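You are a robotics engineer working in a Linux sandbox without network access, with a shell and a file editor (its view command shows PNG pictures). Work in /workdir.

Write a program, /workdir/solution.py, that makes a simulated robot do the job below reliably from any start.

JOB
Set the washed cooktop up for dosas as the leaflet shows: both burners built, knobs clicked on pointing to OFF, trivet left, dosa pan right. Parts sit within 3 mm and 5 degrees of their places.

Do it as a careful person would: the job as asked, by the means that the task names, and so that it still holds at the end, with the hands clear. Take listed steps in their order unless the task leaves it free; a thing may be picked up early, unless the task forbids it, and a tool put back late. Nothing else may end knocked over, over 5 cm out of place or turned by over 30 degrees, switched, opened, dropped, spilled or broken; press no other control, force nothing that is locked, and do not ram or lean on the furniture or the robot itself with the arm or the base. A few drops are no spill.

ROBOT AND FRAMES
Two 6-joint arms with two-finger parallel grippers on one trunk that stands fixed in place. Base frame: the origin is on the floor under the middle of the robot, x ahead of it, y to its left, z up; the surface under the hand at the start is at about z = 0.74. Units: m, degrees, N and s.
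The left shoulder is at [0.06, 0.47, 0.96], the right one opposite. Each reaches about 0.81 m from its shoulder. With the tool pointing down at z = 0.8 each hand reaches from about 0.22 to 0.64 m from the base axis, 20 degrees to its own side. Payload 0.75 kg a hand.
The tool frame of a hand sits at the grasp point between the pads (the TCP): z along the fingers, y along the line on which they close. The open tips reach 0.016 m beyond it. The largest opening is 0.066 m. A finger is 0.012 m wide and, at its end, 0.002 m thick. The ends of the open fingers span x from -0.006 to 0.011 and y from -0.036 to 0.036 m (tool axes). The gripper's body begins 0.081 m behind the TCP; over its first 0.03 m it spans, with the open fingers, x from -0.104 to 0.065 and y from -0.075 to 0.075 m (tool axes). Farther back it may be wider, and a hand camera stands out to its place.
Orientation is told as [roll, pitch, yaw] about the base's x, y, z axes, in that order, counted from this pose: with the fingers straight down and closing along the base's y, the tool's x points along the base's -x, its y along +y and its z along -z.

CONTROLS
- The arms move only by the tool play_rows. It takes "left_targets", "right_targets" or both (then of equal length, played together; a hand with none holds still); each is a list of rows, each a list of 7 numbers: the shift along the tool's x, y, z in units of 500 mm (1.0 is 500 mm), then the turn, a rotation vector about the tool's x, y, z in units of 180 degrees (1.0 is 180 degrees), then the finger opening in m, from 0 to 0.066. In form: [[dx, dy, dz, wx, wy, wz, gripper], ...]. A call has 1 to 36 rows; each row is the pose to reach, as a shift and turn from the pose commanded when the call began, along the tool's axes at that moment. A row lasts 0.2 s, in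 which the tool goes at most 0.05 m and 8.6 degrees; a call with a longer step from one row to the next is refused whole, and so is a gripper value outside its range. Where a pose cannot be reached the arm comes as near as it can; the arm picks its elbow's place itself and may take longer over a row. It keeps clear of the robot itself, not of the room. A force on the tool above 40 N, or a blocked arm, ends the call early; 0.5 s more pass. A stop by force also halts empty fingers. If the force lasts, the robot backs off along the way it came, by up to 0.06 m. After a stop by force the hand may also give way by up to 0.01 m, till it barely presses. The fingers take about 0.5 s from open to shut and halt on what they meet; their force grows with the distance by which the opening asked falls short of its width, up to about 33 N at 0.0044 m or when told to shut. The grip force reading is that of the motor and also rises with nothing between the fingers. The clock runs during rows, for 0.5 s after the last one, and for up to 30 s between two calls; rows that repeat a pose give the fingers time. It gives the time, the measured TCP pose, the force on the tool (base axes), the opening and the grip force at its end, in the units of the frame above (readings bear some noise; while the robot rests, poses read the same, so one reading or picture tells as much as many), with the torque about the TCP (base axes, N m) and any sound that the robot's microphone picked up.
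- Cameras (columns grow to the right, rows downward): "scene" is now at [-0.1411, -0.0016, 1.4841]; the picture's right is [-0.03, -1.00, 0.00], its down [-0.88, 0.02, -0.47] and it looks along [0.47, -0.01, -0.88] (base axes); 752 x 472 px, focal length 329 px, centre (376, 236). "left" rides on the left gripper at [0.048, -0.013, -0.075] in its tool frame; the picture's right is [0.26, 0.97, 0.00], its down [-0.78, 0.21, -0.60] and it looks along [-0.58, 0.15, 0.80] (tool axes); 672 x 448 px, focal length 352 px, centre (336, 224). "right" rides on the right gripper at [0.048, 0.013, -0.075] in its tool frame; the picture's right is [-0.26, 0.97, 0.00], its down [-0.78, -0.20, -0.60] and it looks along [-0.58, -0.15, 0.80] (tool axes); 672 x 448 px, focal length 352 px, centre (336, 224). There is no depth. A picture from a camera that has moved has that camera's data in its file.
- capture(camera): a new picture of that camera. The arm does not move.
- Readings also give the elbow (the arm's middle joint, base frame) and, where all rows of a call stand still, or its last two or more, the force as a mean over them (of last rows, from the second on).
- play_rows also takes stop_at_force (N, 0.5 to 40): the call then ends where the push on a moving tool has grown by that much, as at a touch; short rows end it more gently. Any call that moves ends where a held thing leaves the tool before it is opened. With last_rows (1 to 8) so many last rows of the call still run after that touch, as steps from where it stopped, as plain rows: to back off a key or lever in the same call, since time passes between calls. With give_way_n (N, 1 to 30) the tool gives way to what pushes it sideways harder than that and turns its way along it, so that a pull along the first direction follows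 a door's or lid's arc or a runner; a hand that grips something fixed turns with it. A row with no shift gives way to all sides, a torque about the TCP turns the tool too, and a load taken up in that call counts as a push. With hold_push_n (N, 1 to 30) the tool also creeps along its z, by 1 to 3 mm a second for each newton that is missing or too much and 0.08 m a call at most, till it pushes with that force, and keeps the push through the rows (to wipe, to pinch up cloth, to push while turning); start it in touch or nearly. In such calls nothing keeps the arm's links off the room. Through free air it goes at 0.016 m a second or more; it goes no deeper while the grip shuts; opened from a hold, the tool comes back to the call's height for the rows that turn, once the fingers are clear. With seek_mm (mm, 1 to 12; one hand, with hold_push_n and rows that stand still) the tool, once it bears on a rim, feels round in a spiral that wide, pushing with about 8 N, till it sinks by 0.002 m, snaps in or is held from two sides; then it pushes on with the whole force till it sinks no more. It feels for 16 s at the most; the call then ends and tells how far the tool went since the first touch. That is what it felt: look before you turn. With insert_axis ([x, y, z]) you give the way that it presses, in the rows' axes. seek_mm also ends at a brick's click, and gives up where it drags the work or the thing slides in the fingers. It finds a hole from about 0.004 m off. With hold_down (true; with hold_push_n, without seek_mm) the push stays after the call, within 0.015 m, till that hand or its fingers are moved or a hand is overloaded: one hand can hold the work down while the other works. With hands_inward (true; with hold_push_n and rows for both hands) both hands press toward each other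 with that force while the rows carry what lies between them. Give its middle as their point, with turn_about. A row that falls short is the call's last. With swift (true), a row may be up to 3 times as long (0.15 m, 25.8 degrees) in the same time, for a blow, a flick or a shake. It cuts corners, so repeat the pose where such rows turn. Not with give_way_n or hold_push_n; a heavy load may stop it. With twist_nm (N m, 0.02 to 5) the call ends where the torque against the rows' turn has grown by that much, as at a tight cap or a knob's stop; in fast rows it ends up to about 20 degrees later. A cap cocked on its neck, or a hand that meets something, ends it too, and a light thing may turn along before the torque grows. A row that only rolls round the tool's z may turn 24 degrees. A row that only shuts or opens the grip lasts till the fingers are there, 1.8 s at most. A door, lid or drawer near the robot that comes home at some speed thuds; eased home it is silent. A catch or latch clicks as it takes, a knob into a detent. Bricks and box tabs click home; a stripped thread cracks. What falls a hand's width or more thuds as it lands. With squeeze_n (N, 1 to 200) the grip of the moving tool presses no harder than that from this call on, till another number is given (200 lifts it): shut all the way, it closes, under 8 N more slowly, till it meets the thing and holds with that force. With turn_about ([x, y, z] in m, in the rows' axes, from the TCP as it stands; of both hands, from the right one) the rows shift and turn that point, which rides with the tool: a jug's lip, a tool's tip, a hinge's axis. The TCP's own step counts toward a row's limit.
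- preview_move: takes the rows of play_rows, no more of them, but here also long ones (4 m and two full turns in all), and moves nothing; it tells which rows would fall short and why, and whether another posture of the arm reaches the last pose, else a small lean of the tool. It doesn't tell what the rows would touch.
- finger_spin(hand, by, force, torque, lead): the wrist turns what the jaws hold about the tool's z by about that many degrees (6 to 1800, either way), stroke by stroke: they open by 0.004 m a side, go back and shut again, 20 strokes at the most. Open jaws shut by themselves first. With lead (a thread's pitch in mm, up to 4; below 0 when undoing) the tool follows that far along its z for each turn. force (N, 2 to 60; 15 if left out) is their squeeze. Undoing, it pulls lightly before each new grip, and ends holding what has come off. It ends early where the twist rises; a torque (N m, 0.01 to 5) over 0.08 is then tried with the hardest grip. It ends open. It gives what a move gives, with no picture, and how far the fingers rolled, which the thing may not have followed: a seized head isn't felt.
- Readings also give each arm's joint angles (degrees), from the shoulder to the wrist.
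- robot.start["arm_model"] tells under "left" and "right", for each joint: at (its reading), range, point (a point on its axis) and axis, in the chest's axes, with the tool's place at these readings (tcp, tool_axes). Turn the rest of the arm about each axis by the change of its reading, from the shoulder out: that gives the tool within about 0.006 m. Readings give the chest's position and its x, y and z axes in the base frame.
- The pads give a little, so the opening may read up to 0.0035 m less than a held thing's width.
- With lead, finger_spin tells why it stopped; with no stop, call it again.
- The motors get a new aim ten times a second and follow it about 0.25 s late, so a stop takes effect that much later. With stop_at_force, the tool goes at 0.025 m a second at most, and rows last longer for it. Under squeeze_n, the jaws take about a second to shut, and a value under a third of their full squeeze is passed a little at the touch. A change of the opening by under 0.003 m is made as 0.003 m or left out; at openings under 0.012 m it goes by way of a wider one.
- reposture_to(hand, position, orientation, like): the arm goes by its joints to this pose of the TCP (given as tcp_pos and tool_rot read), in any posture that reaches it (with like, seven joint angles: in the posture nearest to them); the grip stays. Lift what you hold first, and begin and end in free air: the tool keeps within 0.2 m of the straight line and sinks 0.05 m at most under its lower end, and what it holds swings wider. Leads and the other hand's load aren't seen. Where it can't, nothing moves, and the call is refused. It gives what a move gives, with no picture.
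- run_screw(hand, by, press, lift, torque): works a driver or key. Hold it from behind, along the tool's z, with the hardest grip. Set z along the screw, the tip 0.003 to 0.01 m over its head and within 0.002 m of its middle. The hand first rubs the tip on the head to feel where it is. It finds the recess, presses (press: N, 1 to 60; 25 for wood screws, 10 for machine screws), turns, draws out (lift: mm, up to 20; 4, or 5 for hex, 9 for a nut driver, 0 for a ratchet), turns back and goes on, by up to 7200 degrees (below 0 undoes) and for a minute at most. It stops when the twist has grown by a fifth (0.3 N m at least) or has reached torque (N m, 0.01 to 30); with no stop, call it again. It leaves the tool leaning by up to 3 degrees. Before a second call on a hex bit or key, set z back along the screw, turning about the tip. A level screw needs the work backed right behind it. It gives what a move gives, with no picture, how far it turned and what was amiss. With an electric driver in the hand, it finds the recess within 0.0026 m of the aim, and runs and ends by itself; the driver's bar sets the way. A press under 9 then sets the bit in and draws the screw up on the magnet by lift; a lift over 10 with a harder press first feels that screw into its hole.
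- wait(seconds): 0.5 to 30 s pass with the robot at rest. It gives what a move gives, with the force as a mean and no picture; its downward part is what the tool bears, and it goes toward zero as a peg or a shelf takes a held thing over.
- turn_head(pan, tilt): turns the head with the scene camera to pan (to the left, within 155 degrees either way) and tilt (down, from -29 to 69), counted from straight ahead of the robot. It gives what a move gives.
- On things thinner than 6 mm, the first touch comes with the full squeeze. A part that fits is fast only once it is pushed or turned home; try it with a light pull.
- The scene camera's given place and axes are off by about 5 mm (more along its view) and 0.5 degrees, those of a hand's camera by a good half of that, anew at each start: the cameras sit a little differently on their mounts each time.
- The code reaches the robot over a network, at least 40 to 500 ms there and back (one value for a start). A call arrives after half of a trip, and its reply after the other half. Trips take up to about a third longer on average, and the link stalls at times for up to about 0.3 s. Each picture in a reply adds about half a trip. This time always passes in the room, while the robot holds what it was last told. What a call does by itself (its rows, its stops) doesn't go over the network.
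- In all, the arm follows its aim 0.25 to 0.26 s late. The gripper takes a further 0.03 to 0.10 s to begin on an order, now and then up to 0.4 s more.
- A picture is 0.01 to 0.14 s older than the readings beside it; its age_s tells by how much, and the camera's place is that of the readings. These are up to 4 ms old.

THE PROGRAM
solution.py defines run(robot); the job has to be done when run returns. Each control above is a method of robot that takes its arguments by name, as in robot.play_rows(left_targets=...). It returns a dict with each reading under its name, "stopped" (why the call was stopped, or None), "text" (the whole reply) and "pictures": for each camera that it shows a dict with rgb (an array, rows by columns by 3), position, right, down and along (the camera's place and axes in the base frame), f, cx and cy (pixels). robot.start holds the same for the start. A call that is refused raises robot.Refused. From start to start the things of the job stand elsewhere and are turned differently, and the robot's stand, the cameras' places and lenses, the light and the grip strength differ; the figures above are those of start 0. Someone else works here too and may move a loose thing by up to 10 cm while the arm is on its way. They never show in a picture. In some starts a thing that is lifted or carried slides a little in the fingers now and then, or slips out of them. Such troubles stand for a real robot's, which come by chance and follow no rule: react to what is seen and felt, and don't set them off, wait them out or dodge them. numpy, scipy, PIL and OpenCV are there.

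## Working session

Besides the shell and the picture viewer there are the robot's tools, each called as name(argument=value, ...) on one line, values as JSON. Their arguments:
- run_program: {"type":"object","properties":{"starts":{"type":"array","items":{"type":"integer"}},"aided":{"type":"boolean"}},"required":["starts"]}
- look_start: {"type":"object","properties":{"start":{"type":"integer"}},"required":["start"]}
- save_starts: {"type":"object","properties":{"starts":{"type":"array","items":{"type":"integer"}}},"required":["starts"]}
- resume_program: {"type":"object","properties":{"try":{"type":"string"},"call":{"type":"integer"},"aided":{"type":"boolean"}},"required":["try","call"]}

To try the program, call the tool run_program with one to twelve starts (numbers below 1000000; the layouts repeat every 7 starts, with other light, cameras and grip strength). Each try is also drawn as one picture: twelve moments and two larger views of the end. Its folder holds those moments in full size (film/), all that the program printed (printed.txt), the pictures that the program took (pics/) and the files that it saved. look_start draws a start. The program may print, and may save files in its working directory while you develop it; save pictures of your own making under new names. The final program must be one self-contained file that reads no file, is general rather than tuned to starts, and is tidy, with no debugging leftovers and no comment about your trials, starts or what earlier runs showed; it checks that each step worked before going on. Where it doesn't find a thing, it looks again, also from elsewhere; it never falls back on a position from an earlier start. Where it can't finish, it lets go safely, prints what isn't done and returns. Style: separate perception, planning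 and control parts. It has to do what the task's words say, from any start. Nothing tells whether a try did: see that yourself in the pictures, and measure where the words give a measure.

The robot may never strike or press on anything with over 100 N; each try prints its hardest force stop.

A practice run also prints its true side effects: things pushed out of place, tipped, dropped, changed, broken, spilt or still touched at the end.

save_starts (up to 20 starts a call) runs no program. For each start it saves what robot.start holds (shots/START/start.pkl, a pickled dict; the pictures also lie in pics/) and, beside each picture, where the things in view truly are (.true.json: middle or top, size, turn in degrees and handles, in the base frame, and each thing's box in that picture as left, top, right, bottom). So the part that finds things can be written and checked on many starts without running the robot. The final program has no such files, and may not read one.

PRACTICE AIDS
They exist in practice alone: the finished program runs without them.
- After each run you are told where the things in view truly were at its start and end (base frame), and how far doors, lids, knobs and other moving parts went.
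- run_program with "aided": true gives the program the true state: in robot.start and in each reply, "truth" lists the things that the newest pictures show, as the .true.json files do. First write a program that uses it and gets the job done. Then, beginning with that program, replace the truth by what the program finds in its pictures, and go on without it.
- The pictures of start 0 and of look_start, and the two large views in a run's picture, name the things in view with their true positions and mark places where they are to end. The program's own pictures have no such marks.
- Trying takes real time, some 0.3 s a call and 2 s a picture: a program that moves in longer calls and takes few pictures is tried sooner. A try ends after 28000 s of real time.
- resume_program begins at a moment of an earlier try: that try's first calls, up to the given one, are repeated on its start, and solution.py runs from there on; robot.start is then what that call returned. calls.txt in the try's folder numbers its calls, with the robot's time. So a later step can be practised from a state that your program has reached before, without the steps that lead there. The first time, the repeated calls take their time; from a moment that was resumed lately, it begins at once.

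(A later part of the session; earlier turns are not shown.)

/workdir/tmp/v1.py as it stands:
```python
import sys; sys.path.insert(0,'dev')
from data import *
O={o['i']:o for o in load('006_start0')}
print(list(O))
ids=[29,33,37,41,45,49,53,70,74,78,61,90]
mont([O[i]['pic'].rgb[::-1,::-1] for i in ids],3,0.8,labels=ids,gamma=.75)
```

```bash
cd /workdir; cat dev/p5_world.py dev/p6_search.py; cat dev/devlog.py dev/drv.py
```

```text
from p4_shapes import *  #dev

# ======================================================================================
# Perception 3: one Kalman filter for the poses of the things and the errors of arms and cameras.
# ======================================================================================

FIT_FLOOR = spread(0.15, 0.05)


def leeway(shape, shift_mm, lean_deg, yaw_deg):
    """The spread of a part's pose; a round part's yaw doesn't matter."""
    return spread(shift_mm, (lean_deg, lean_deg, yaw_deg if shape.period else 0.05))


def slack(held, shift_mm, turn_deg):
    """The spread of a held part's pose, from how it may shift and turn about the fingertips, in tool axes."""
    return carry_spread(spread(shift_mm, turn_deg), inverse(held) @ pose((0.004, 0, 0.008))) + FIT_FLOOR


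class HeadCamera:
    name, least_merit = "scene", 1.3
    prior = spread((5, 5, 8), 0.5)

    def __init__(self):
        self.errors = np.zeros(6)

    def viewpoint(self, picture, errors):
        return picture.camera @ nudge(errors)


class Hand:
    """Where a hand and its camera truly are. `errors` holds the joints' zero offsets, the flex of shoulder
    and elbow, fixed nudges of the arm's foot and tool, and a nudge that only holds near the present posture."""
    least_merit = 1.15
    FOOT, TOOL, LOCAL = slice(8, 14), slice(14, 20), slice(20, 26)
    LOCAL_SPREAD = spread(0.45, 0.15)
    prior = block_diag(np.diag([1.5, 1.3, 1.3, 2.5, 2.5, 3.2, 0.25, 0.3]) ** 2,
                       spread((3, 3, 2), 0.1), spread(0.8, 0.25), LOCAL_SPREAD)

    def __init__(self, name, start):
        self.name, self.side = name, SIDES[name]
        self.linkage = Linkage(self.side, np.add(start["chest position"], start["arm_model"][name]["point"][1]))
        self.told_mount = inverse(read_tool(start, name)) @ Picture(start["pictures"][name]).camera
        self.mount = nominal_mount(self.side)
        self.errors = np.zeros(len(self.prior))
        self.last_joints = np.zeros(6)

    def offsets(self, joints, errors):
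        return errors[:6] + np.r_[0, errors[6:8], 0, 0, 0] * gravity_sag(joints)

    def tool(self, joints, errors=None):
        errors = self.errors if errors is None else errors
        ideal = self.linkage.tool(joints + self.offsets(joints, errors))
        return nudge(errors[self.FOOT]) @ ideal @ nudge(errors[self.TOOL] + errors[self.LOCAL])

    def joints_for(self, tool):
        """The joint readings at which the hand truly has this pose."""
        foot, tip = nudge(self.errors[self.FOOT]), nudge(self.errors[self.TOOL] + self.errors[self.LOCAL])
        ideal = self.linkage.joints(inverse(foot) @ tool @ inverse(tip))
        return ideal - self.offsets(ideal, self.errors)

    def joints_in(self, picture):
        return self.linkage.joints(picture.camera @ inverse(self.told_mount))

    def viewpoint(self, picture, errors):
        return self.tool(self.joints_in(picture), errors) @ self.mount

    def find_mount(self, pictures, gap):
        """Fits the camera's seat to the fingers, which stay dark while the background changes."""
        backdrop = pictures[0].with_pixels(np.percentile([picture.rgb for picture in pictures], 80, axis=0))
        expected = inverse(nominal_mount(self.side))
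        covariance = carry_spread(MOUNT_SPREAD, inverse(expected))
        fit = locate(backdrop, Fingers(gap), expected, covariance, count=6)
        for _ in range(2):
            fit = refine(backdrop, Fingers(gap), fit.pose, expected, covariance, reaches=(8, 5, 3, 2, 1.5, 1.5))
        log("mount", self.name, fit.support, difference(inverse(expected), inverse(fit.pose)) / U6)  #dev
        if fit.support > 0.6:
            self.mount = inverse(fit.pose)
        return fit.support > 0.6


def read_tool(readings, name):
    rotation = Rotation.from_euler("xyz", readings[name + "_tool_rot"], degrees=True).as_matrix()
    return pose(readings[name + "_tcp_pos"], rotation @ FINGERS_DOWN)


@dataclass(eq=False)
class Thing:
    """`pose` is in the base frame (None while unknown), but in the tool frame while a hand holds it."""
    shape: object
    pose: np.ndarray = None
    holder: Hand = None
    prior = np.zeros((6, 6))


@dataclass
class View:
    picture: Picture
    camera: object
    gap: float = 0.0

    @property
    def eye(self):
        return self.camera.viewpoint(self.picture, self.camera.errors)


class World:
    def __init__(self, start, shapes):
        self.head = HeadCamera()
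        self.hands = {name: Hand(name, start) for name in SIDES}
        self.cooktop = Thing(Cooktop())
        self.parts = [Thing(shape) for shape in shapes]
        self.cameras = [self.head, *self.hands.values()]
        members = self.cameras + [self.cooktop] + self.parts
        ends = np.cumsum([len(member.prior) for member in members])
        self.span = {member: np.arange(end - len(member.prior), end) for member, end in zip(members, ends)}
        self.covariance = block_diag(*(member.prior for member in members))

    @property
    def table_height(self):
        return self.cooktop.pose[2, 3] - Cooktop.ABOVE_TABLE

    def put(self, thing, where, covariance, holder=None):
        """Starts a thing's estimate afresh. That of a free part is relative to the cooktop."""
        thing.pose, thing.holder = where, holder
        own, cooktop = self.span[thing], self.span[self.cooktop]
        free = holder is None and thing is not self.cooktop
        tie = adjoint(inverse(where) @ self.cooktop.pose) if free else np.zeros((6, 6))
        self.covariance[own, :] = tie @ self.covariance[cooktop, :]
        self.covariance[:, own] = self.covariance[:, cooktop] @ tie.T
        self.loosen(thing, covariance)

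    def loosen(self, thing, covariance):
        self.covariance[np.ix_(self.span[thing], self.span[thing])] += covariance

    def fade_local_error(self, hand, joints):
        kept = np.exp(-np.abs(joints - hand.last_joints).max() / 30)
        hand.last_joints = joints
        hand.errors[hand.LOCAL] *= kept
        local = self.span[hand][hand.LOCAL]
        self.covariance[local, :] *= kept
        self.covariance[:, local] *= kept
        self.covariance[np.ix_(local, local)] += (1 - kept ** 2) * hand.LOCAL_SPREAD

    def view(self, picture, camera, gap=0.0):
        if camera is not self.head:
            self.fade_local_error(camera, camera.joints_in(picture))
            picture.blocked = widened(Fingers(gap).cover(picture, inverse(camera.mount)), 4)
        return View(picture, camera, gap)

    def relative(self, view, thing, errors):
        """The thing's pose in the camera's frame."""
        if thing.holder is not None:
            return inverse(thing.holder.mount) @ thing.pose
        return inverse(view.camera.viewpoint(view.picture, errors)) @ thing.pose

    def predict(self, view, thing):
        """Where the thing should show, how sure that is, and how it depends on the filter's state."""
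        errors = view.camera.errors
        expected = self.relative(view, thing, errors)
        slopes = np.zeros((6, len(self.covariance)))
        slopes[:, self.span[thing]] = np.eye(6)
        if thing.holder is None:
            for index, step in zip(self.span[view.camera], np.eye(len(errors)) * 1e-5):
                slopes[:, index] = difference(expected, self.relative(view, thing, errors + step)) / 1e-5
        return expected, slopes @ self.covariance @ slopes.T + FIT_FLOOR, slopes

    def hidden(self, view, top, counts):
        """The pixels where the robot, or one of the things that count, may cover what ends at the height `top`."""
        mask, from_base = np.zeros_like(view.picture.blocked), inverse(view.eye)
        for other in filter(counts, [self.cooktop] + self.parts):
            if other.pose is None or other.holder not in (None, view.camera):
                continue
            placed = other.pose if other.holder is None else view.eye @ inverse(other.holder.mount) @ other.pose
            for hull in other.shape.hulls:
                points = apply(placed, hull)
                if points[:, 2].max() > top - 0.002 and not (other is self.cooktop and top > placed[2, 3] - 0.02):
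                    paint_hull(mask, view.picture, apply(from_base, points))
        if top < PLATFORM[0, 2] - 0.01:
            paint_hull(mask, view.picture, apply(from_base, PLATFORM))
        return widened(mask, 2) | view.picture.blocked

    def share_in_sight(self, view, thing):
        """How much of the thing's outline the picture should show."""
        expected = self.relative(view, thing, view.camera.errors)
        if expected[2, 3] < 0.02:
            return 0.0
        outline = thing.shape.outline(inverse(expected)[:3, 3])
        return len(Trace(view.picture, outline, expected, self.mask_for(view, thing)).pixels) / max(len(outline), 1)

    def mask_for(self, view, thing):
        expected = self.relative(view, thing, view.camera.errors)
        return self.hidden(view, (view.eye @ expected)[2, 3] + thing.shape.height, lambda other: other is not thing)

    def match(self, view, thing):
        """How well the thing's outline fits the picture, without taking anything in."""
        return locate(view.picture, thing.shape, *self.predict(view, thing)[:2], self.mask_for(view, thing)).merit

    def observe(self, view, thing, strictness=1.0):
        """Looks for the thing where it is expected and, if it shows there, takes in what is seen."""
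        expected, covariance, slopes = self.predict(view, thing)
        mask = self.mask_for(view, thing)
        fit = locate(view.picture, thing.shape, expected, covariance, mask)
        good = fit.support >= strictness * thing.shape.least_support and fit.length >= 12 and fit.surprise < 5.5
        log_fit(self, view, thing, expected, fit, mask, good)  #dev
        if not good:
            return None
        if fit.surprise > 0.5 and norm(difference(expected, fit.pose)[:3]) > 5 * MM:
            self.correct(self.covariance @ slopes.T @ np.linalg.solve(covariance, difference(expected, fit.pose)))
            expected, covariance, slopes = self.predict(view, thing)
            fit = refine(view.picture, thing.shape, fit.pose, expected, covariance, mask, (2, 1.5))
        gain = self.covariance @ slopes.T @ np.linalg.inv(covariance)
        self.correct(gain @ difference(expected, fit.pose))
        self.covariance -= gain @ (covariance - fit.covariance) @ gain.T
        self.covariance = (self.covariance + self.covariance.T) / 2
        return fit

    def correct(self, step):
        for camera in self.cameras:
            camera.errors += step[self.span[camera]]
        for thing in [self.cooktop] + self.parts:
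            if thing.pose is not None:
                thing.pose = thing.pose @ nudge(step[self.span[thing]])
from p5_world import *  #dev

# ======================================================================================
# Perception 4: searching a picture for parts whose place isn't known.
# ======================================================================================

TABLE_X, TABLE_Y, TILE = (0.15, 0.95), (-0.8, 0.7), 0.1


@dataclass
class Sighting:
    shape: Part
    pose: np.ndarray
    merit: float


def floors(world, points):
    """The height of the table or the cooktop at these points."""
    x, y, _ = apply(inverse(world.cooktop.pose), points).T
    on_top = (Cooktop.FRONT < x) & (x < Cooktop.BACK) & (np.abs(y) < Cooktop.HALF_WIDTH)
    return world.table_height + on_top * Cooktop.ABOVE_TABLE


def scan_tile(world, view, shape, middle, mask):
    """The best-matching (score, pose) of a shape within one tile of the table or the cooktop."""
    picture, from_base = view.picture, inverse(view.eye)
    pixel_size = norm(apply(from_base, middle)) / picture.focal
    radius = int(np.clip(np.rint(3.2 * MM / pixel_size), 1, 5))
    steps = np.linspace(-TILE / 2, TILE / 2, int(TILE / (1.5 * radius * pixel_size)) + 2)
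    places = middle + block(steps, steps, (0,))
    places = places[np.abs(floors(world, places) - middle[2]) < MM]
    places = places[picture.shows(picture.project(apply(from_base, places)), picture.blocked * 0, border=-60)]
    best = (0.0, None)
    for yaw in shape.scan_turns if len(places) else ():
        placed = from_base @ flat_pose(*middle, yaw)
        trace = Trace(picture, shape.outline(inverse(placed)[:3, 3]), placed, whole=True, most=90)
        if len(trace.pixels) < 8:
            continue
        pixels = picture.project(np.float32(trace.points) + np.float32((places - middle) @ from_base[:3, :3].T)[:, None])
        seen = picture.shows(pixels, mask) * trace.weight / trace.weight.sum()
        scores = (edge_strength(picture, trace, pixels, radius) * seen).sum(1) / np.maximum(seen.sum(1), 0.7)
        if scores.max() > best[0]:
            best = (scores.max(), flat_pose(*places[scores.argmax()], yaw))
    return best


def sight(view, shape, near, mask):
    """Fits the shape close to a pose, whichever way it is turned."""
    covariance = spread((4, 4, 2), (0.6, 0.6, 8 if shape.period else 0.1))
    fits = [locate(view.picture, shape, inverse(view.eye) @ near @ flat_pose(0, 0, 0, yaw), covariance, mask, count=2)
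            for yaw in range(0, shape.period or 1, 30)]
    fit = max(fits, key=lambda fit: fit.merit)
    whole = Trace(view.picture, shape.outline(inverse(fit.pose)[:3, 3]), fit.pose, whole=True).weight.sum()
    found = view.eye @ fit.pose
    merit = fit.support * min(fit.length / (0.6 * whole + 1e-6), 1) / shape.least_support
    return Sighting(shape, flat_pose(*found[:2, 3], near[2, 3], yaw_of(found)), merit)


def search(world, view, shape, near=None, reach=0.17, count=4):
    """Sightings of a shape anywhere in the picture, or within `reach` of a point."""
    tiles = block(np.arange(*TABLE_X, TILE), np.arange(*TABLE_Y, TILE), (0,)) + [TILE / 2, TILE / 2, 0]
    if near is not None:
        tiles = tiles[np.hypot(*(tiles - near)[:, :2].T) < reach + TILE / 2]
    levels = {height: world.hidden(view, height + shape.height, lambda thing: thing is world.cooktop)
              for height in (world.table_height, world.cooktop.pose[2, 3])}
    peaks = [(*scan_tile(world, view, shape, tile + height * UP, mask), mask)
             for tile in tiles for height, mask in levels.items()
             if norm(tile + height * UP - view.eye[:3, 3]) < 14 * shape.radius + 0.6]
    tried, sightings = [], []
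    for score, where, mask in sorted(peaks, key=lambda peak: -peak[0]):
        if score < 0.2 or len(tried) == count or taken(world, shape, where):
            continue
        if all(norm((where - other)[:3, 3]) > 0.015 for other in tried):
            found = sight(view, shape, where, mask)
            tried.append(found.pose)
            log("  sighting", shape.name, found.pose[:3, 3] / MM, score, found.merit)  #dev
            rivals = {type(part.shape): part.shape for part in world.parts
                      if 0.7 < part.shape.radius / shape.radius < 1.4 and type(part.shape) is not type(shape)}
            if found.merit >= view.camera.least_merit and all(
                    sight(view, rival, found.pose, mask).merit < found.merit for rival in rivals.values()):
                sightings.append(found)
    return sorted(sightings, key=lambda sighting: -sighting.merit)


def taken(world, shape, where):
    """Whether a known part already lies there."""
    return any(norm((part.pose - where)[:2, 3]) < 0.55 * (part.shape.radius + shape.radius)
               and (type(part.shape) is type(shape) or abs(part.pose[2, 3] - where[2, 3]) < 0.004)
               for part in world.parts if part.pose is not None and part.holder is None)


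def discover(world, view, near=None):
    """Searches a picture for the parts that are missing."""
    for kind in dict.fromkeys(type(part.shape) for part in world.parts if part.pose is None):
        missing = [part for part in world.parts if part.pose is None and type(part.shape) is kind]
        for sighting in search(world, view, missing[0].shape, near, count=2 + len(missing)):
            if missing and not taken(world, sighting.shape, sighting.pose):
                world.put(missing[0], sighting.pose, leeway(sighting.shape, (8, 8, 1.5), 0.4, 4))
                if world.observe(view, missing[0]):
                    log("found", sighting.shape.name, missing[0].pose[:3, 3] / MM, yaw_of(missing[0].pose), sighting.merit)  #dev
                    missing.pop(0)
                else:
                    missing[0].pose = None
import numpy as np, pickle, time, cv2, os
np.set_printoptions(suppress=True,linewidth=220,precision=2)
U6=np.r_[[.001]*3,[np.pi/180]*3]
S=dict(f=None,calls=[],n=0,t=0,fits=0,draw=False,stdout=False,keep=False,start=None)
def fmt(a): return '%.3g'%a if isinstance(a,(float,np.floating)) and abs(a)<100 else '%.0f'%a if isinstance(a,(float,np.floating)) else str(a)
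def log(*a):
    s='[%d %.0fs] '%(S['n'],S['t'])+' '.join(map(fmt,a))
    if S['stdout']: print(s)
    if S['f']: S['f'].write(s+'\n'); S['f'].flush()
def log_call(name,k,r):
    S['n']+=1; S['t']=r.get('time_s',S['t'])
    if S['keep']: S['calls'].append((name,k,r))
    if 'truth' in r: S['truth']=r['truth']
    if r.get('stopped'): log('STOP',name,r['stopped'])
    for l in r.get('text','').split('\n'):
        if any(w in l.lower() for w in ('sound','heard','click','thud','short','microph')): log('  >',l[:200])
def log_save():
    if S['keep']: pickle.dump(S['calls'],open('log.pkl','wb'))
    if 'obs' in S: pickle.dump(S['obs'],open('obs.pkl','wb'))
def log_fit(world,view,thing,expected,fit,mask,good):
    from p0_geometry import difference
    log('  fit',view.camera.name,thing.shape.name,'held' if thing.holder else '','OK' if good else 'BAD','sup',fit.support,'len',round(fit.length),'sur',fit.surprise,difference(expected,fit.pose)/U6,'sd',np.sqrt(np.diag(fit.covariance))/U6)
    if thing.shape.name=='dosa pan' and S['draw']: S.setdefault('obs',[]).append(dict(n=S['n'],rgb=view.picture.rgb,f=view.picture.focal,c=view.picture.centre,expected=expected,pose=fit.pose,mask=mask,eye=view.eye,cam=view.camera.name,truth=S.get('truth'),cook=world.cooktop.pose.copy()))
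    if S['draw']:
        from viz import overlay
        t0=time.process_time()
        os.makedirs('fits',exist_ok=True); a=overlay(view.picture,[(thing.shape,fit.pose,mask)],1.5)
        cv2.imwrite('fits/%03d_%s%s.jpg'%(S['n'],thing.shape.name.replace(' ','_'),'' if good else '_BAD'),a[:,:,::-1])
NAMES={'Cup':'burner cup','Tray':'washed drip tray','Crown':'brass burner crown','Support':'washed pan support','Trivet':'washed trivet','Pan':'washed dosa pan','Knob':'cooktop knob'}
def log_truth(crew,part,label):
    if 'truth' not in S: return
    from p0_geometry import apply,yaw_of,lean_of,wrap
    P=part.pose
    if part.holder is not None: P=[a for a in crew.arms if a.hand is part.holder][0].tool@P
    kind=type(part.shape).__name__; c=apply(P,(0,0,part.shape.height/2))
    T=[t for t in S['truth'] if t['name']==NAMES[kind]]
    if not T: return log('TRUTH',label,'not in view')
    t=min(T,key=lambda t:np.linalg.norm(c-t['centre'])); yaw=t['yaw']+(90 if kind=='Knob' else 0)
    if 'off' in S and part.holder is not None:
        from p0_geometry import inverse
        T=inverse(P@inverse(part.pose)); log('INHAND',label,'true',apply(T,np.array(t['centre'])+S['off'])*1000,'est',apply(T,c)*1000)
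    if label=='before': S['off']=c-t['centre']
    log('TRUTH',label,kind,np.array(t['centre'])*1000,'z',np.array(t['foot_top_z'])*1000,'yaw',yaw,'tilt',t['tilt'],'| est-true',(c-t['centre'])*1000,'dyaw',wrap(yaw_of(P)-yaw,part.shape.period) if part.shape.period else 0,'lean',lean_of(P))

def checkpoint(crew):
    if not S['keep']: return
    r=crew.link.robot; crew.link.robot=None; rd=crew.link.readings; crew.link.readings={k:v for k,v in rd.items() if k!='pictures'}
    pickle.dump((S['n'],crew),open('state_%03d.pkl'%S['n'],'wb')); crew.link.robot=r; crew.link.readings=rd; log('CHECKPOINT',S['n'])
def resumed(robot,run,n):
    import glob
    S['n'],crew=pickle.load(open(glob.glob('/workdir/runs/'+run+'*')[0]+'/state_%03d.pkl'%n,'rb')); crew.link.robot=robot; return crew

def log_misfit(c,place):
    from p0_geometry import inverse,yaw_of,lean_of,wrap
    m=inverse(c.world.cooktop.pose@place.seat)@place.part.pose; p=place.kind.period
    log('MISFIT',place.name,m[:3,3]*1000,'lean',lean_of(m),'yaw',wrap(yaw_of(m),p) if p else 0); log_truth(c,place.part,'left')
from pd_job import *
import pd_job,devlog,pickle,traceback
def main(robot,resume=None,go=None,draw=True):
    devlog.S.update(f=open('log.txt','w'),keep=True,draw=draw); pickle.dump(robot.start,open('start.pkl','wb'))
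    try:
        if resume: (go or Cook.work)(devlog.resumed(robot,*resume))
        else: pd_job.run(robot)
    except Exception: print(traceback.format_exc()[-300:]); log(traceback.format_exc())
    log_save()
```

```bash
cd /workdir; cat dev/p4_shapes.py dev/p8_grips.py
```

```text
from p3_kinematics import *  #dev

# ======================================================================================
# Perception 2: the things of the job. Each has its origin in the middle of its foot.
# `hulls` are convex pieces that cover it; `period` is the turn after which it looks the same.
# ======================================================================================


def rim_points(radius, height, count=16, centre=(0, 0), arc=(0, 360)):
    angle = np.linspace(*arc, count) * DEG
    return np.c_[centre[0] + radius * np.cos(angle), centre[1] + radius * np.sin(angle), np.full(count, height)]


def drum(*rims, count=21):
    """A convex hull round (radius, height) pairs in mm."""
    return np.vstack([rim_points(radius * MM, height * MM, count) for radius, height in rims])


def hoop(*rims):
    """Convex pieces of a ring whose section has these (radius, height) corners in mm."""
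    return [np.vstack([rim_points(radius * MM, height * MM, 3, arc=(angle, angle + 20)) for radius, height in rims])
            for angle in range(0, 360, 20)]


def block(xs, ys, zs):
    return np.array([(x, y, z) for x in xs for y in ys for z in zs], float)


PLATFORM = block((-0.3, 0.185), (-0.62, 0.62), (0.835,))
ARM_BASES = [rim_points(0.11, 1.0, centre=(0.06, 0.47 * side)) for side in (-1, 1)]


class Cooktop:
    """Its origin lies on the top, halfway between the burners; x points to the back."""
    name, period, height, roughness, least_support = "cooktop", 360, 0.0, 0.0, 0.5
    ABOVE_TABLE = 0.0937
    BURNER_Y, DIAL_X, WELL_RADIUS = 0.135, -0.1657, 0.0834
    FRONT, BACK, HALF_WIDTH = -0.2047, 0.1258, 0.2698
    SOCKET_TOP, DIAL_TOP = -0.0428, 0.0019
    LABELS = ((0.037, 0.0), (0.0, 0.0459), (-0.012, -0.0449))
    hulls = [block((FRONT, BACK), (-HALF_WIDTH, HALF_WIDTH), (0,))]
    SURROUNDINGS = (block((0.18, 0.4), (-0.24, 0.24), (0.06,)), block((0.21, 0.4), (-0.24, 0.24), (0.32,)),
                    block((0.39, 0.6), (-1.2, 1.2), (0.6,)), block((0.073, 0.085), (0.27, 0.292), (-0.037,)))

    def __init__(self):
        lines = [rectangle(self.FRONT, self.BACK, -self.HALF_WIDTH, self.HALF_WIDTH, 0, 0, weight=0.25, step=3 * MM)]
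        sockets = []
        for y in (-self.BURNER_Y, self.BURNER_Y):
            lines.append(circle(self.WELL_RADIUS, 0, 1, centre=(0, y), step=2 * MM))
            lines.append(circle(0.0265, self.DIAL_TOP, -1, centre=(self.DIAL_X, y), weight=0.5))
            for label_x, label_y in np.add(self.LABELS, (self.DIAL_X, y)):
                lines.append(rectangle(label_x - 0.0054, label_x + 0.0054, label_y - 0.0139, label_y + 0.0139,
                                       0.0002, 1))
            sockets += [circle(radius, self.SOCKET_TOP, sign, centre=(0, y), weight=0.5)
                        for radius, sign in ((0.024, -1), (0.0184, 1))]
        self.top, self.sockets = Outline.join(lines), Outline.join(sockets)

    def outline(self, eye):
        points = self.sockets.points
        crossing = points + (eye - points) * -points[:, 2:] / (eye[2] - points[:, 2:])
        off_burner = np.hypot(crossing[:, 0], crossing[:, 1] - np.sign(points[:, 1]) * self.BURNER_Y)
        lines = [self.top, self.sockets[off_burner < self.WELL_RADIUS - 3 * MM]]
        for y in (-self.BURNER_Y, self.BURNER_Y):
            lines += flanks((0.0027, 0.003), (0.0027, 0.011), eye, -1, YELLOW, centre=(self.DIAL_X, y))
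        return Outline.join(lines)


class Part:
    """A loose part. A search tries it at `scan_turns`; `least_support` of its outline has to show."""
    period, roughness, scan_turns, least_support = 0, 0.0, (0,), 0.45

    @cached_property
    def height(self):
        return max(hull[:, 2].max() for hull in self.hulls)

    @cached_property
    def skin(self):
        return np.unique(np.vstack(self.hulls).round(5), axis=0)

    @cached_property
    def radius(self):
        return np.hypot(*self.skin[:, :2].T).max()


class Cup(Part):
    name = "burner cup"
    BODY = Lathe([(0, 0), (15, 0), (15, 30.2), (28.7, 45.1), (28.7, 64.7), (10.9, 64.7), (10.9, 69.8), (9.5, 72.2),
                  (0, 72.2)], rims=(1, 3, 4, 5, 6))
    BORE = circle(0.0078, 0.0722, 1)
    hulls = [drum((15, 0), (15, 30)), drum((15, 30), (29, 45), (29, 65)), drum((11, 65), (11, 72.5))]

    def outline(self, eye):
        return Outline.join([self.BODY.outline(eye, 0), self.BORE])


class Crown(Part):
    name, roughness = "burner crown", 0.6 * MM
    BODY = Lathe([(14, 0), (29, 0), (29, 8.2), (23.3, 15.8), (13.6, 15.8)], rims=range(5))
    hulls = [drum((29, 0), (29, 8.1), (23.2, 15.8))]

    def outline(self, eye):
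        edges = self.BODY.outline(eye, -1, YELLOW, inner_weight=0.25)
        outer = edges[edges.channel == YELLOW]
        return Outline.join([edges, Outline.of(outer.points, outer.tangent, outer.out, 0)])


class Knob(Part):
    """Its pointer shows along x."""
    name, period, scan_turns = "knob", 360, range(0, 360, 30)
    SKIRT = Lathe([(0, 0), (21.5, 0), (20, 13.8), (8, 18.8), (0, 18.8)], rims=(1, 2))
    FIN = np.array([(20, -3.1), (20, 3.1), (0, 5.7), (-19.4, 5.2), (-19.4, -5.2), (0, -5.7)]) * MM
    TOP = 0.0323
    POINTER = rectangle(0.0037, 0.019, -0.0016, 0.0016, TOP, -1, weight=1.5, trim=0.3 * MM)
    hulls = [drum((22.4, 0), (21, 15)), np.vstack([np.c_[FIN, np.full(6, 0.015)], np.c_[FIN, np.full(6, TOP)]])]

    def outline(self, eye):
        skirt = self.SKIRT.outline(eye, 1, inner_weight=0)
        crossing = skirt.points + (eye - skirt.points) * (0.022 - skirt.points[:, 2:]) / (eye[2] - skirt.points[:, 2:])
        behind_fin = (np.abs(crossing[:, :2]) < (0.028, 0.011)).all(1)
        fin = Outline.join(prism(self.FIN, 0.015, self.TOP, eye, 1))
        clear = ~self.SKIRT.pierced(fin.points, fin.points - eye) & (fin.points[:, 2] > 0.017)
        return Outline.join([skirt[~behind_fin & (skirt.weight > 0)], fin[clear], self.POINTER])


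class Tray(Part):
    name, roughness, least_support = "drip tray", 0.8 * MM, 0.3
    HOLE, LIP_TOP = 0.048, 0.0015
    RIM, LIP = circle(0.0878, 0.0105, 0, step=1.5 * MM), circle(0.049, 0.0015, 0, step=1.5 * MM)
    hulls = hoop((46.5, 0), (46.5, 4), (89.5, 9), (86, 14))

    def outline(self, eye):
        edges = Outline.join([silhouette(self.RIM, 0.0017, 0.0017, eye, 1),
                              silhouette(self.LIP, 0.0024, 0.0024, eye, -1)])
        return Outline.join([edges, tinted(edges, 0, 0.5)])


class Support(Part):
    name, period = "pan support", 90
    RING = circle(0.096, 0.0026, 1, step=2 * MM)
    PRONG = np.array([(44, 27.5), (66, 22.5), (84, 11.7), (89, 8), (98, 8), (98, 27.5), (96, 30.8), (45.7, 30.8)]) * MM
    PRONG_FRAMES = [pose(rotation=rot_z(angle) @ rot_x(90)) for angle in (0, 90, 180, 270)]
    hulls = hoop((90.4, 0), (90.4, 7), (102, 7), (102, 0)) + [
        apply(frame, [(r * MM, z * MM, side * MM) for r, z in ((44, 27), (44, 30.8), (98, 30.8), (98, 7), (89, 7))
                      for side in (-1, 1)]) for frame in PRONG_FRAMES]

    def outline(self, eye):
        lines = [silhouette(self.RING, 0.0056, 0.0038, eye, side) for side in (-1, 1)]
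        for frame in self.PRONG_FRAMES:
            edges = Outline.join(prism(self.PRONG, -1.1 * MM, 1.1 * MM, apply(inverse(frame), eye), 1)).moved(frame)
            lines.append(edges[edges.points[:, 2] > 0.0125])
        return Outline.join(lines)


class Trivet(Part):
    """Its crossed prongs lie toward +y."""
    name, period, roughness, scan_turns, least_support = "trivet", 360, 1.0 * MM, range(0, 180, 9), 0.3
    OUTSIDE = Outline.join([chain(np.c_[side, (4.3, 4.3)] * MM, 1) for side in (
        ((48.4, -47), (48.4, 47)), ((52, 43), (-52, 43)), ((-48.4, 47), (-48.4, -47)), ((-52, -43), (52, -43)))])
    INSIDE = Outline.join([chain(np.c_[side, (4.3, 4.3)] * MM, 1) for side in (
        ((47, -21), (47, 6)), ((14, 42.4), (-15, 42.4)), ((-48.4, 8), (-48.4, -20)), ((-27, -42.7), (26, -42.7)))])
    PRONGS = Outline.join([chain(np.c_[corners, np.full(len(corners), 7)] * MM, 1, trim=0.3 * MM) for corners in (
        ((-29.8, -31.1), (-19.7, -21.9), (-23.4, -16.2), (-38.2, -24.3)),
        ((38.4, -25.6), (22.4, -15.1), (15.5, -17.9), (28.5, -30.9)),
        ((-37.5, 10.5), (-34.2, 15.7), (-21, 22.3), (-17.9, 32.5)),
        ((16.9, 32.9), (19.7, 25.2), (18.2, 20.1), (20.8, 15.1), (26.1, 18.8), (34.4, 14), (38.9, 8.2)))])
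    hulls = [block(xs, ys, (0, 9)) * MM for side in (-1, 1) for xs, ys in (
        ((39 * side, 57.5 * side), (-52, 0, 52)), ((-57.5, 0, 57.5), (34 * side, 52 * side)),
        ((17 * side, 40 * side), (15, 35)), ((17 * side, 40 * side), (-15, -35)))]

    def outline(self, eye):
        edges = Outline.join([silhouette(self.OUTSIDE, 0.0085, 0.0043, eye, 1),
                              silhouette(self.INSIDE, 0.0085, 0.0043, eye, -1), self.PRONGS])
        return Outline.join([edges, tinted(edges, 1)])


class Pan(Part):
    """Its ears lie along x."""
    name, period = "dosa pan", 180
    HALF_EAR = np.array([(121.3, -32, 19.7), (134.2, -26.5, 20.5), (149.3, -20.8, 21.4), (161.3, -14.9, 22.1),
                         (169.2, -9.9, 22.7), (173.6, -3.8, 23)]) * MM
    EAR = np.vstack([HALF_EAR, HALF_EAR[::-1] * [1, -1, 1]])
    RIM = Outline.join([circle(0.1237, 0.0206, 1, step=2 * MM, arc=(18 + half, 162 + half)) for half in (0, 180)])
    EARS = Outline.join([chain(ear, 1, trim=0) for ear in (EAR, EAR * [-1, -1, 1])])
    hulls = [drum((100, 0), (125.5, 20.5), (123.5, 24), count=73)] + [
        np.vstack([ear + 3 * MM * UP, ear - 1.5 * MM * UP]) for ear in (EAR, EAR * [-1, 1, 1])]

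    def outline(self, eye):
        return Outline.join([silhouette(self.RIM, 0.1 * MM, 0.8 * MM, eye, 1),
                             silhouette(self.EARS, 0.8 * MM, 1.5 * MM, eye, 1)])
from p7_paths import *  #dev

# ======================================================================================
# Planning 2: which hand takes a part, how, and where it puts it.
# ======================================================================================

HALF_TIP = 0.0048
NEAR, FAR = 0.04, 0.12  # how far the hand stands back from a grip to look at the part


@dataclass
class Grip:
    """Tool poses in a part's frame: those it goes through in `taking` the part, the one it has while `holding` it,
    and those for `leaving` it, from the first touch on. It holds at the gap `width`; it comes and goes with `opening`."""
    taking: list
    holding: np.ndarray
    leaving: list
    width: float
    opening: float
    cost: float

    def turned(self, angle):
        spin = flat_pose(0, 0, 0, angle)
        return replace(self, taking=[spin @ tool for tool in self.taking], holding=spin @ self.holding,
                       leaving=[spin @ tool for tool in self.leaving])


def backed(tool, distance):
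    return shifted(tool, -distance * tool[:3, 2])


def grips(point, heading, width, opening, tilts, lean=0.0, depth=0.0, cost=0.0):
    """Grips across `heading`, tilted about the closing line and leaning along it; lengths in mm.
    The fingertips go `depth` past the point or, with no depth, down to its height."""
    found = []
    for tilt in tilts:
        for spin in (0, 180):
            axes = rot_z(heading) @ rot_x(lean) @ tool_facing(0, tilt, spin)
            tip = np.multiply(point, MM) + (depth * MM * axes[:, 2] if depth else HALF_TIP * abs(axes[2, 0]) * UP)
            tool = pose(tip - axes @ FINGERTIP, axes)
            found.append(Grip([tool], tool, [tool], width * MM, opening * MM, cost + (tilt / 25) ** 2))
    return found


def tray_grips(spin):
    """A tray's inner lip lies flat on the table. Rocking about the inner fingertip raises that side of the tray and
    works the lip up the pad. A tray hangs square to the fingers, so a hand that has to tilt to reach its place
    lands it on one edge and lets it swing flat between the fingers."""
    def raising(x, z, angle):
        return hinge(np.array([x, 0, z]) * MM, rot_y(-angle))

    def taking(tilt):
        tool = grips((68, 0, 0), 90, 43, 52, (tilt,))[spin].holding
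        return [raising(46.5, 0, angle) @ tool for angle in np.linspace(0, 23, 7)]

    def leaving(tilt):
        lip, rim, edge = apply(landed, np.array([(46.5, 0, 2), (89.5, 0, 10.5), (0, -87 * np.sign(tilt), 9)]) * MM)
        swings = [hinge(lip, turn(unit(rim - lip) * angle * DEG)) for angle in np.linspace(tilt, 0, 5 if tilt else 1)]
        creep = np.array([0, 0.11 * MM * tilt, 0])
        return [shifted(swings[0] @ landed @ holding, edge - apply(swing, edge) - creep) for swing in swings]

    holding = grips((66.5, 0, 7), 90, 43, 52, (0,), lean=-17, depth=11.2)[spin].holding @ pose((1.5 * MM, 0, 0))
    landed = raising(-88, 12, 3.5)
    takings = [(taking(tilt), (tilt / 7) ** 2) for tilt in (0, -5, 5, -10, 10)]
    leavings = [(leaving(tilt), (tilt / 20) ** 2) for tilt in range(-30, 31, 5)]
    return [Grip(take, holding, leave, 43 * MM, 52 * MM, first + last)
            for take, first in takings for leave, last in leavings]


GRIPS = {
    Cup: grips((0, 0, 55), 0, 57.4, 66, range(0, 41, 5), depth=10),
    Crown: grips((0, 0, 0.5), 0, 56.8, 66, range(0, 36, 5)),
    Knob: grips((0, 0, 20.5), 0, 12, 24, range(-24, 25, 8)) + [
        grip for heading in range(0, 180, 15) for grip in grips((0, 0, 2), heading, 42, 54, (-20, 0, 20), cost=6)],
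    Tray: tray_grips(0) + tray_grips(1),
    Support: grips((71, 0, 24), 90, 53.5, 66, range(-30, 31, 6), depth=13),
    Trivet: [grip for point, heading in (((48.2, -7, 0.5), 90), ((-48.4, -6, 0.5), 90), ((0, 42.7, 0.5), 0),
                                         ((0, -42.8, 0.5), 0))
             for grip in grips(point, heading, 17, 29, range(-24, 25, 8))],
}


# The open fingers go down on either side of the cup, into the tray's hole, and push its lip to and fro.
CENTRING = [replace(grip, taking=[grip.holding, shifted(grip.holding, (0.018, 0, 0))])
            for grip in grips((3, 0, -6.5), 0, 66, 66, range(0, 46, 5))]


def centring_stroke(tool, way):
    """How far the open fingers go this way until they touch the lip of a tray that sits in the frame's middle."""
    points = apply(tool, finger_points(OPEN, np.linspace(0, 0.3, 35)))
    points = points[points[:, 2] < max(Tray.LIP_TOP, points[:, 2].min() + MM)]
    aside = points @ np.cross(way, UP)
    return (np.sqrt(np.maximum(Tray.HOLE ** 2 - aside ** 2, 0)) - points @ way).min()


def room(relief, tool, opening):
    """How near the gripper comes to anything, but for its fingertips to what lies under them."""
    body, fingers = apply(tool, BODY), apply(tool, finger_points(opening))
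    for berth in (0.0175, 0.0125, 0.0075, 0.005, 0.0025):
        if relief.above(body, berth).min() > berth and relief.above(fingers, berth).min() > -0.008:
            return berth
    return 0.0


def posture_cost(joints):
    """Prefers postures far from the joints' ends and with a bent elbow, which is the steadier."""
    margin = joint_margin(joints)
    return np.inf if margin < 1 else (max(12 - margin, 0) / 6) ** 2 + (max(58 - joints[ELBOW], 0) / 14) ** 2


def stance_cost(hand, relief, tools, opening):
    """How awkward it is to come to the first of these tool poses and to leave from the last; infinite if impossible."""
    cost = posture_cost(hand.joints_for(tools[0]))
    if np.isfinite(cost):
        cost = (cost + posture_cost(hand.joints_for(shifted(tools[-1], 0.04 * UP)))) / 2
    if not np.isfinite(cost):
        return np.inf
    tools = [backed(tools[0], NEAR), backed(tools[0], NEAR / 2), *tools[:-2:3], *tools[-2:]]
    leg = leg_through(hand, tools)
    if leg is None or min(map(joint_margin, leg)) < 0:
        return np.inf
    least = min(room(relief, tool, opening) for tool in tools)
    return cost + (0.01 / least) ** 2 if least else np.inf


@dataclass
class Move:
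    hand: Hand
    grip: Grip
    goal: np.ndarray
    cost: float


class Stances:
    """For a part's pose: the cheapest of its like turns for each hand and grip, as (cost, turn)."""

    def __init__(self, relief, shape, part_pose):
        self.relief, self.shape, self.pose, self.known = relief, shape, part_pose, {}
        self.eased = shifted(part_pose, way_out(relief, shape, part_pose))

    def cost(self, hand, grip, tools):
        placed = [*(self.pose @ tools), self.eased @ tools[-1]]
        return stance_cost(hand, self.relief, placed, grip.opening)

    def best(self, hand, grip, taking):
        tools = grip.taking if taking else grip.leaving[::-1]
        key = (hand, np.array(tools).tobytes())
            self.known[key] = min((self.cost(hand, grip, flat_pose(0, 0, 0, angle) @ tools), angle)
                                  for angle in range(0, 360, self.shape.period or 10))


def best_move(hands, source, target):
    """The cheapest way to bring a part from one pose to another with a single grip."""
    best = Move(None, None, None, np.inf)
    for hand in hands:
        if max(norm(end.pose[:3, 3] - hand.linkage.shoulder) for end in (source, target)) > 0.85:
            continue
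        for grip in GRIPS[type(source.shape)]:
            leaving, last_turn = target.best(hand, grip, taking=False)
            if grip.cost + leaving < best.cost:
                taking, first_turn = source.best(hand, grip, taking=True)
                if grip.cost + leaving + taking < best.cost:
                    goal = target.pose @ flat_pose(0, 0, 0, last_turn - first_turn)
                    best = Move(hand, grip.turned(first_turn), goal, grip.cost + leaving + taking)
    return best


def plan_move(world, part, goal, stopovers, detour=6.0):
    """The next move toward the goal: straight there, or to a stopover for another grip or the other hand."""
    relief, hands = Relief(world, [part]), world.hands.values()
    source, target = (Stances(relief, part.shape, end) for end in (part.pose, goal))
    best = best_move(hands, source, target)
    for stopover in stopovers if best.cost > detour + 4 else ():
        middle = Stances(relief, part.shape, stopover)
        first = best_move(hands, source, middle)
        if first.cost + detour < best.cost:
            cost = first.cost + detour + best_move(hands, middle, target).cost
            best = replace(first, cost=cost) if cost < best.cost else best
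    return best if np.isfinite(best.cost) else None


def plan_adjustment(world, part, goal):
    """The best hand and grip for shifting a part that already lies close to its goal."""
    kind = type(part.shape)
    stances = Stances(Relief(world, world.parts), part.shape, goal) if kind is Tray else Stances(
        Relief(world, [part]), part.shape, part.pose)
    turned = yaw_of(inverse(goal) @ part.pose)
    like, moves = turned - wrap(turned, kind.period) if kind.period else 0, []
    for hand in world.hands.values():
        for grip in CENTRING if kind is Tray else GRIPS[kind]:
            cost, angle = stances.best(hand, grip, taking=True)
            moves.append(Move(hand, grip.turned(angle), goal @ flat_pose(0, 0, 0, like), grip.cost + cost))
    return min((move for move in moves if np.isfinite(move.cost)), key=lambda move: move.cost, default=None)
```

```bash
cd /workdir; cp solution.py dev/solution_dev.py; cat dev/solution_dev.py; python3 dev/build.py /workdir/solution.py; wc -l solution.py; cat dev/build.py
```

```text
import sys; sys.path.insert(0,'/workdir/dev')
from drv import *
def run(robot): main(robot,draw=False)
2687 lines; longest 131 ; log refs 0
2686 solution.py
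"""Concatenates the dev parts into one file."""
import glob,re,sys,os
HEAD='''"""Sets a washed cooktop up for dosas.

Perception fits outline models of the cooktop and its parts to the pictures, in one filter that also calibrates
the arms and cameras. Planning picks a hand, a grip and a clear path for each part. Control moves the soft arms,
checks every step, and corrects each part until it is seen to sit in its place.
"""
'''
out=[]
for f in sorted(glob.glob('/workdir/dev/p[0-9a-z]*_*.py'),key=lambda f:os.path.basename(f).split('_')[0]):
    lines=[l for l in open(f).read().split('\n') if not l.endswith('#dev')]
    out.append('\n'.join(lines).strip('\n'))
s=HEAD+'\n\n\n'.join(out)+'\n'
open(sys.argv[1] if len(sys.argv)>1 else '/workdir/final.py','w').write(s)
print(len(s.split('\n')),'lines; longest',max(map(len,s.split('\n'))),'; log refs',len(re.findall(r'\blog(_\w+)?\(|U6|checkpoint',s)))
```

run_program(starts=[28,29])

```text
start 28: the program ran to its end; ended at 1429 s after 567 calls; force stops 0; side effects: none; picture: runs/065_start28/film.png
truly, at the start (base frame, m): burner cup middle [0.351, 0.064, 0.777], turned -77.0 degrees; washed drip tray middle [0.29, 0.222, 0.747], turned -92.0 degrees; brass burner crown middle [0.352, -0.121, 0.748], turned -120.0 degrees; washed pan support middle [0.586, 0.337, 0.755], turned -59.0 degrees; burner cup middle [0.34, -0.023, 0.776], turned -108.0 degrees; washed drip tray middle [0.32, -0.55, 0.747], turned -99.0 degrees; brass burner crown middle [0.257, -0.075, 0.748], turned -92.0 degrees; washed pan support middle [0.412, 0.473, 0.755], turned -39.0 degrees; washed trivet middle [0.291, -0.299, 0.745], turned -61.0 degrees; washed dosa pan middle [0.672, -0.513, 0.753], turned 2.0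 degrees; cooktop knob middle [0.249, 0.061, 0.756], turned -30.0 degrees; cooktop knob middle [0.232, -0.158, 0.756], turned -165.0 degrees
truly, at the end (base frame, m): burner cup middle [0.586, 0.085, 0.8], turned -117.0 degrees; washed drip tray middle [0.587, 0.086, 0.83], turned 18.0 degrees; washed pan support middle [0.586, -0.185, 0.85], turned 45.0 degrees; washed drip tray middle [0.586, -0.186, 0.83], turned -31.0 degrees; brass burner crown middle [0.586, 0.084, 0.838], turned -23.0 degrees; washed pan support middle [0.586, 0.084, 0.85], turned 135.0 degrees; washed trivet middle [0.585, 0.083, 0.866], turned -90.0 degrees; washed dosa pan middle [0.584, -0.183, 0.879], turned -65.0 degrees; cooktop knob middle [0.419, 0.085, 0.853], turned -90.0 degrees; cooktop knob middle [0.419, -0.185, 0.853], turned -90.0 degrees
The cooktop is set up for dosas.

start 29: the program ran to its end; ended at 1251 s after 497 calls; force stops 0; side effects: none; picture: runs/065_start29/film.png
truly, at the start (base frame, m): burner cup middle [0.344, 0.085, 0.776], turned -83.0 degrees; washed drip tray middle [0.288, 0.223, 0.747], turned -90.0 degrees; brass burner crown middle [0.353, -0.101, 0.748], turned -107.0 degrees; washed pan support middle [0.608, 0.325, 0.755], turned -50.0 degrees; burner cup middle [0.347, -0.003, 0.776], turned -85.0 degrees; washed drip tray middle [0.308, -0.495, 0.747], turned -98.0 degrees; brass burner crown middle [0.241, -0.068, 0.748], turned -107.0 degrees; washed pan support middle [0.329, 0.466, 0.755], turned -42.0 degrees; washed trivet middle [0.339, -0.311, 0.745], turned -91.0 degrees; washed dosa pan middle [0.62, -0.458, 0.753], turned -3.0 degrees; cooktop knob middle [0.235, 0.076, 0.756], turned -50.0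 degrees; cooktop knob middle [0.351, -0.191, 0.756], turned -138.0 degrees
truly, at the end (base frame, m): burner cup middle [0.585, 0.086, 0.8], turned -118.0 degrees; washed drip tray middle [0.586, 0.086, 0.83], turned -70.0 degrees; washed pan support middle [0.586, -0.184, 0.85], turned 45.0 degrees; washed drip tray middle [0.586, -0.184, 0.83], turned 60.0 degrees; brass burner crown middle [0.586, 0.085, 0.838], turned 11.0 degrees; washed pan support middle [0.586, 0.086, 0.85], turned 135.0 degrees; washed trivet middle [0.586, 0.084, 0.866], turned -90.0 degrees; washed dosa pan middle [0.587, -0.186, 0.879], turned -65.0 degrees; cooktop knob middle [0.419, 0.085, 0.853], turned -89.0 degrees; cooktop knob middle [0.419, -0.185, 0.853], turned -90.0 degrees
The cooktop is set up for dosas.
```

```bash
cd /workdir; mkdir -p versions; cp solution.py versions/v1.py; ls runs/065_start28 runs/065_start28/film | head -50; ls tmp; cat tmp/bias.py; cat dev/ls_
```

```text
runs/065_start28:
calls.txt
film
film.png
pics
printed.txt
solution.py

runs/065_start28/film:
00_0s.png
01_43s.png
02_123s.png
03_193s.png
04_277s.png
05_388s.png
06_598s.png
07_826s.png
08_1026s.png
09_1203s.png
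10_1378s.png
11_1429s.png
W0.pkl
Ws.pkl
a.png
b.png
bias.py
c.png
calls.py
cook0.py
cook1.py
cook2.pkl
cook2.py
cook3.pkl
cook3.py
cook4.py
d1.py
d2.py
d3.py
d4.py
d5.py
d6.py
d7.py
d8.py
d9.py
err1.py
err2.py
err2f.py
err3.py
fing0.py
fing1.py
fit1.py
fr1.py
fr2.py
fr3.py
fr4.py
fr5.py
g1.pkl
g1.py
h1.py
inhand.py
k1.py
leaflet.png
m1.py
panpar.pkl
pl1.py
pl2.py
r1.py
rect.py
s1.py
s2.py
s3.py
slips.py
stiff.npy
t1.py
t2.py
t3.py
t_carry.py
t_drag.py
t_lean.py
t_meet.py
t_meet2.py
t_pan.py
t_pan2.py
t_pan3.py
t_rear.py
t_stiff.py
track.py
traycheck.py
v1.py
v2.py
vbias.py
vp.py
w1.py
w2.py
w3.py
w4.py
w5.py
wider.py
import re,sys,glob,numpy as np
np.set_printoptions(suppress=True,linewidth=220,precision=1,sign=' ')
R={}
for run in sys.argv[1:]:
  for d in sorted(glob.glob('/workdir/runs/'+run+'*')):
    cur=None
    for l in open(d+'/log.txt'):
        if '=====' in l:
            w=l.split('===== ')[1]; m=re.match(r'(left|right) (.*?) (left|right) (adjust)? ?tilt (\S+) (\S+)',w); cur=dict(side=m[1],kind=m[2],hand=m[3],adj=bool(m[4]),tilt=float(m[6]),stop='-148' in w)
        m=re.search(r'TRUTH (hover|down|left) \w+ \[(.*?)\].*est-true \[(.*?)\]',l)
        if m and cur: cur[m[1]]=(np.array(m[2].split(),float),np.array(m[3].split(),float))
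        if m and cur and m[1]=='left' and 'down' in cur and not cur['stop']:
            st=int(d.split('start')[1])%7; cx,cy=(635,0) if st in (2,4) else (585,-50)
            g=np.array([cx-(165.7 if cur['kind']=='knob' else 0),cy+(135 if cur['side']=='left' else -135)])
            h=g-np.array([60.,470 if cur['hand']=='left' else -470]); h/=np.hypot(*h); A=np.array([h,[-h[1],h[0]]])
            R.setdefault((cur['kind'],cur['hand'],cur['adj']),[]).append(np.r_[int(d.split('start')[1]),cur['tilt'],A@(cur['down'][1]-cur['left'][1])[:2],(cur['down'][1]-cur['left'][1])[2],A@(cur['left'][0]-cur['down'][0])[:2],A@(cur['left'][0][:2]-g)]); cur=None
for k in sorted(R):
    a=np.array(R[k]); print(k,len(a),'tilt',a[:,1].mean().round(),'| est bias along,aside,z',a[:,2:5].mean(0),'sd',a[:,2:5].std(0),'| release',a[:,5:7].mean(0),'sd',a[:,5:7].std(0),'| final',a[:,7:].mean(0),'sd',a[:,7:].std(0))
#!/bin/bash
# ls_ RUN : setbacks and repeats per try
for d in /workdir/runs/$1*; do echo "== $(basename $d): $(grep -c '=====' $d/log.txt) moves: $(grep -h MISFIT $d/log.txt | awk '{k=$4" "$5" "$6; sub(/\[.*/,"",k); n[k]++; if(!(k in o)){o[k]=++i; nm[i]=k}} END{for(j=1;j<=i;j++) if(n[nm[j]]>1+(nm[j]~/trivet|tray/)) printf "%s x%d; ",nm[j],n[nm[j]]; print ""}' | sed 's/drip //g; s/pan sup/sup/g')"; grep -h "SETBACK\|MISSING\|STOP\|WIDER\|REFUSED\|thud\|Error" $d/log.txt | cut -c1-${3:-120} | head -${2:-8}; done
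```

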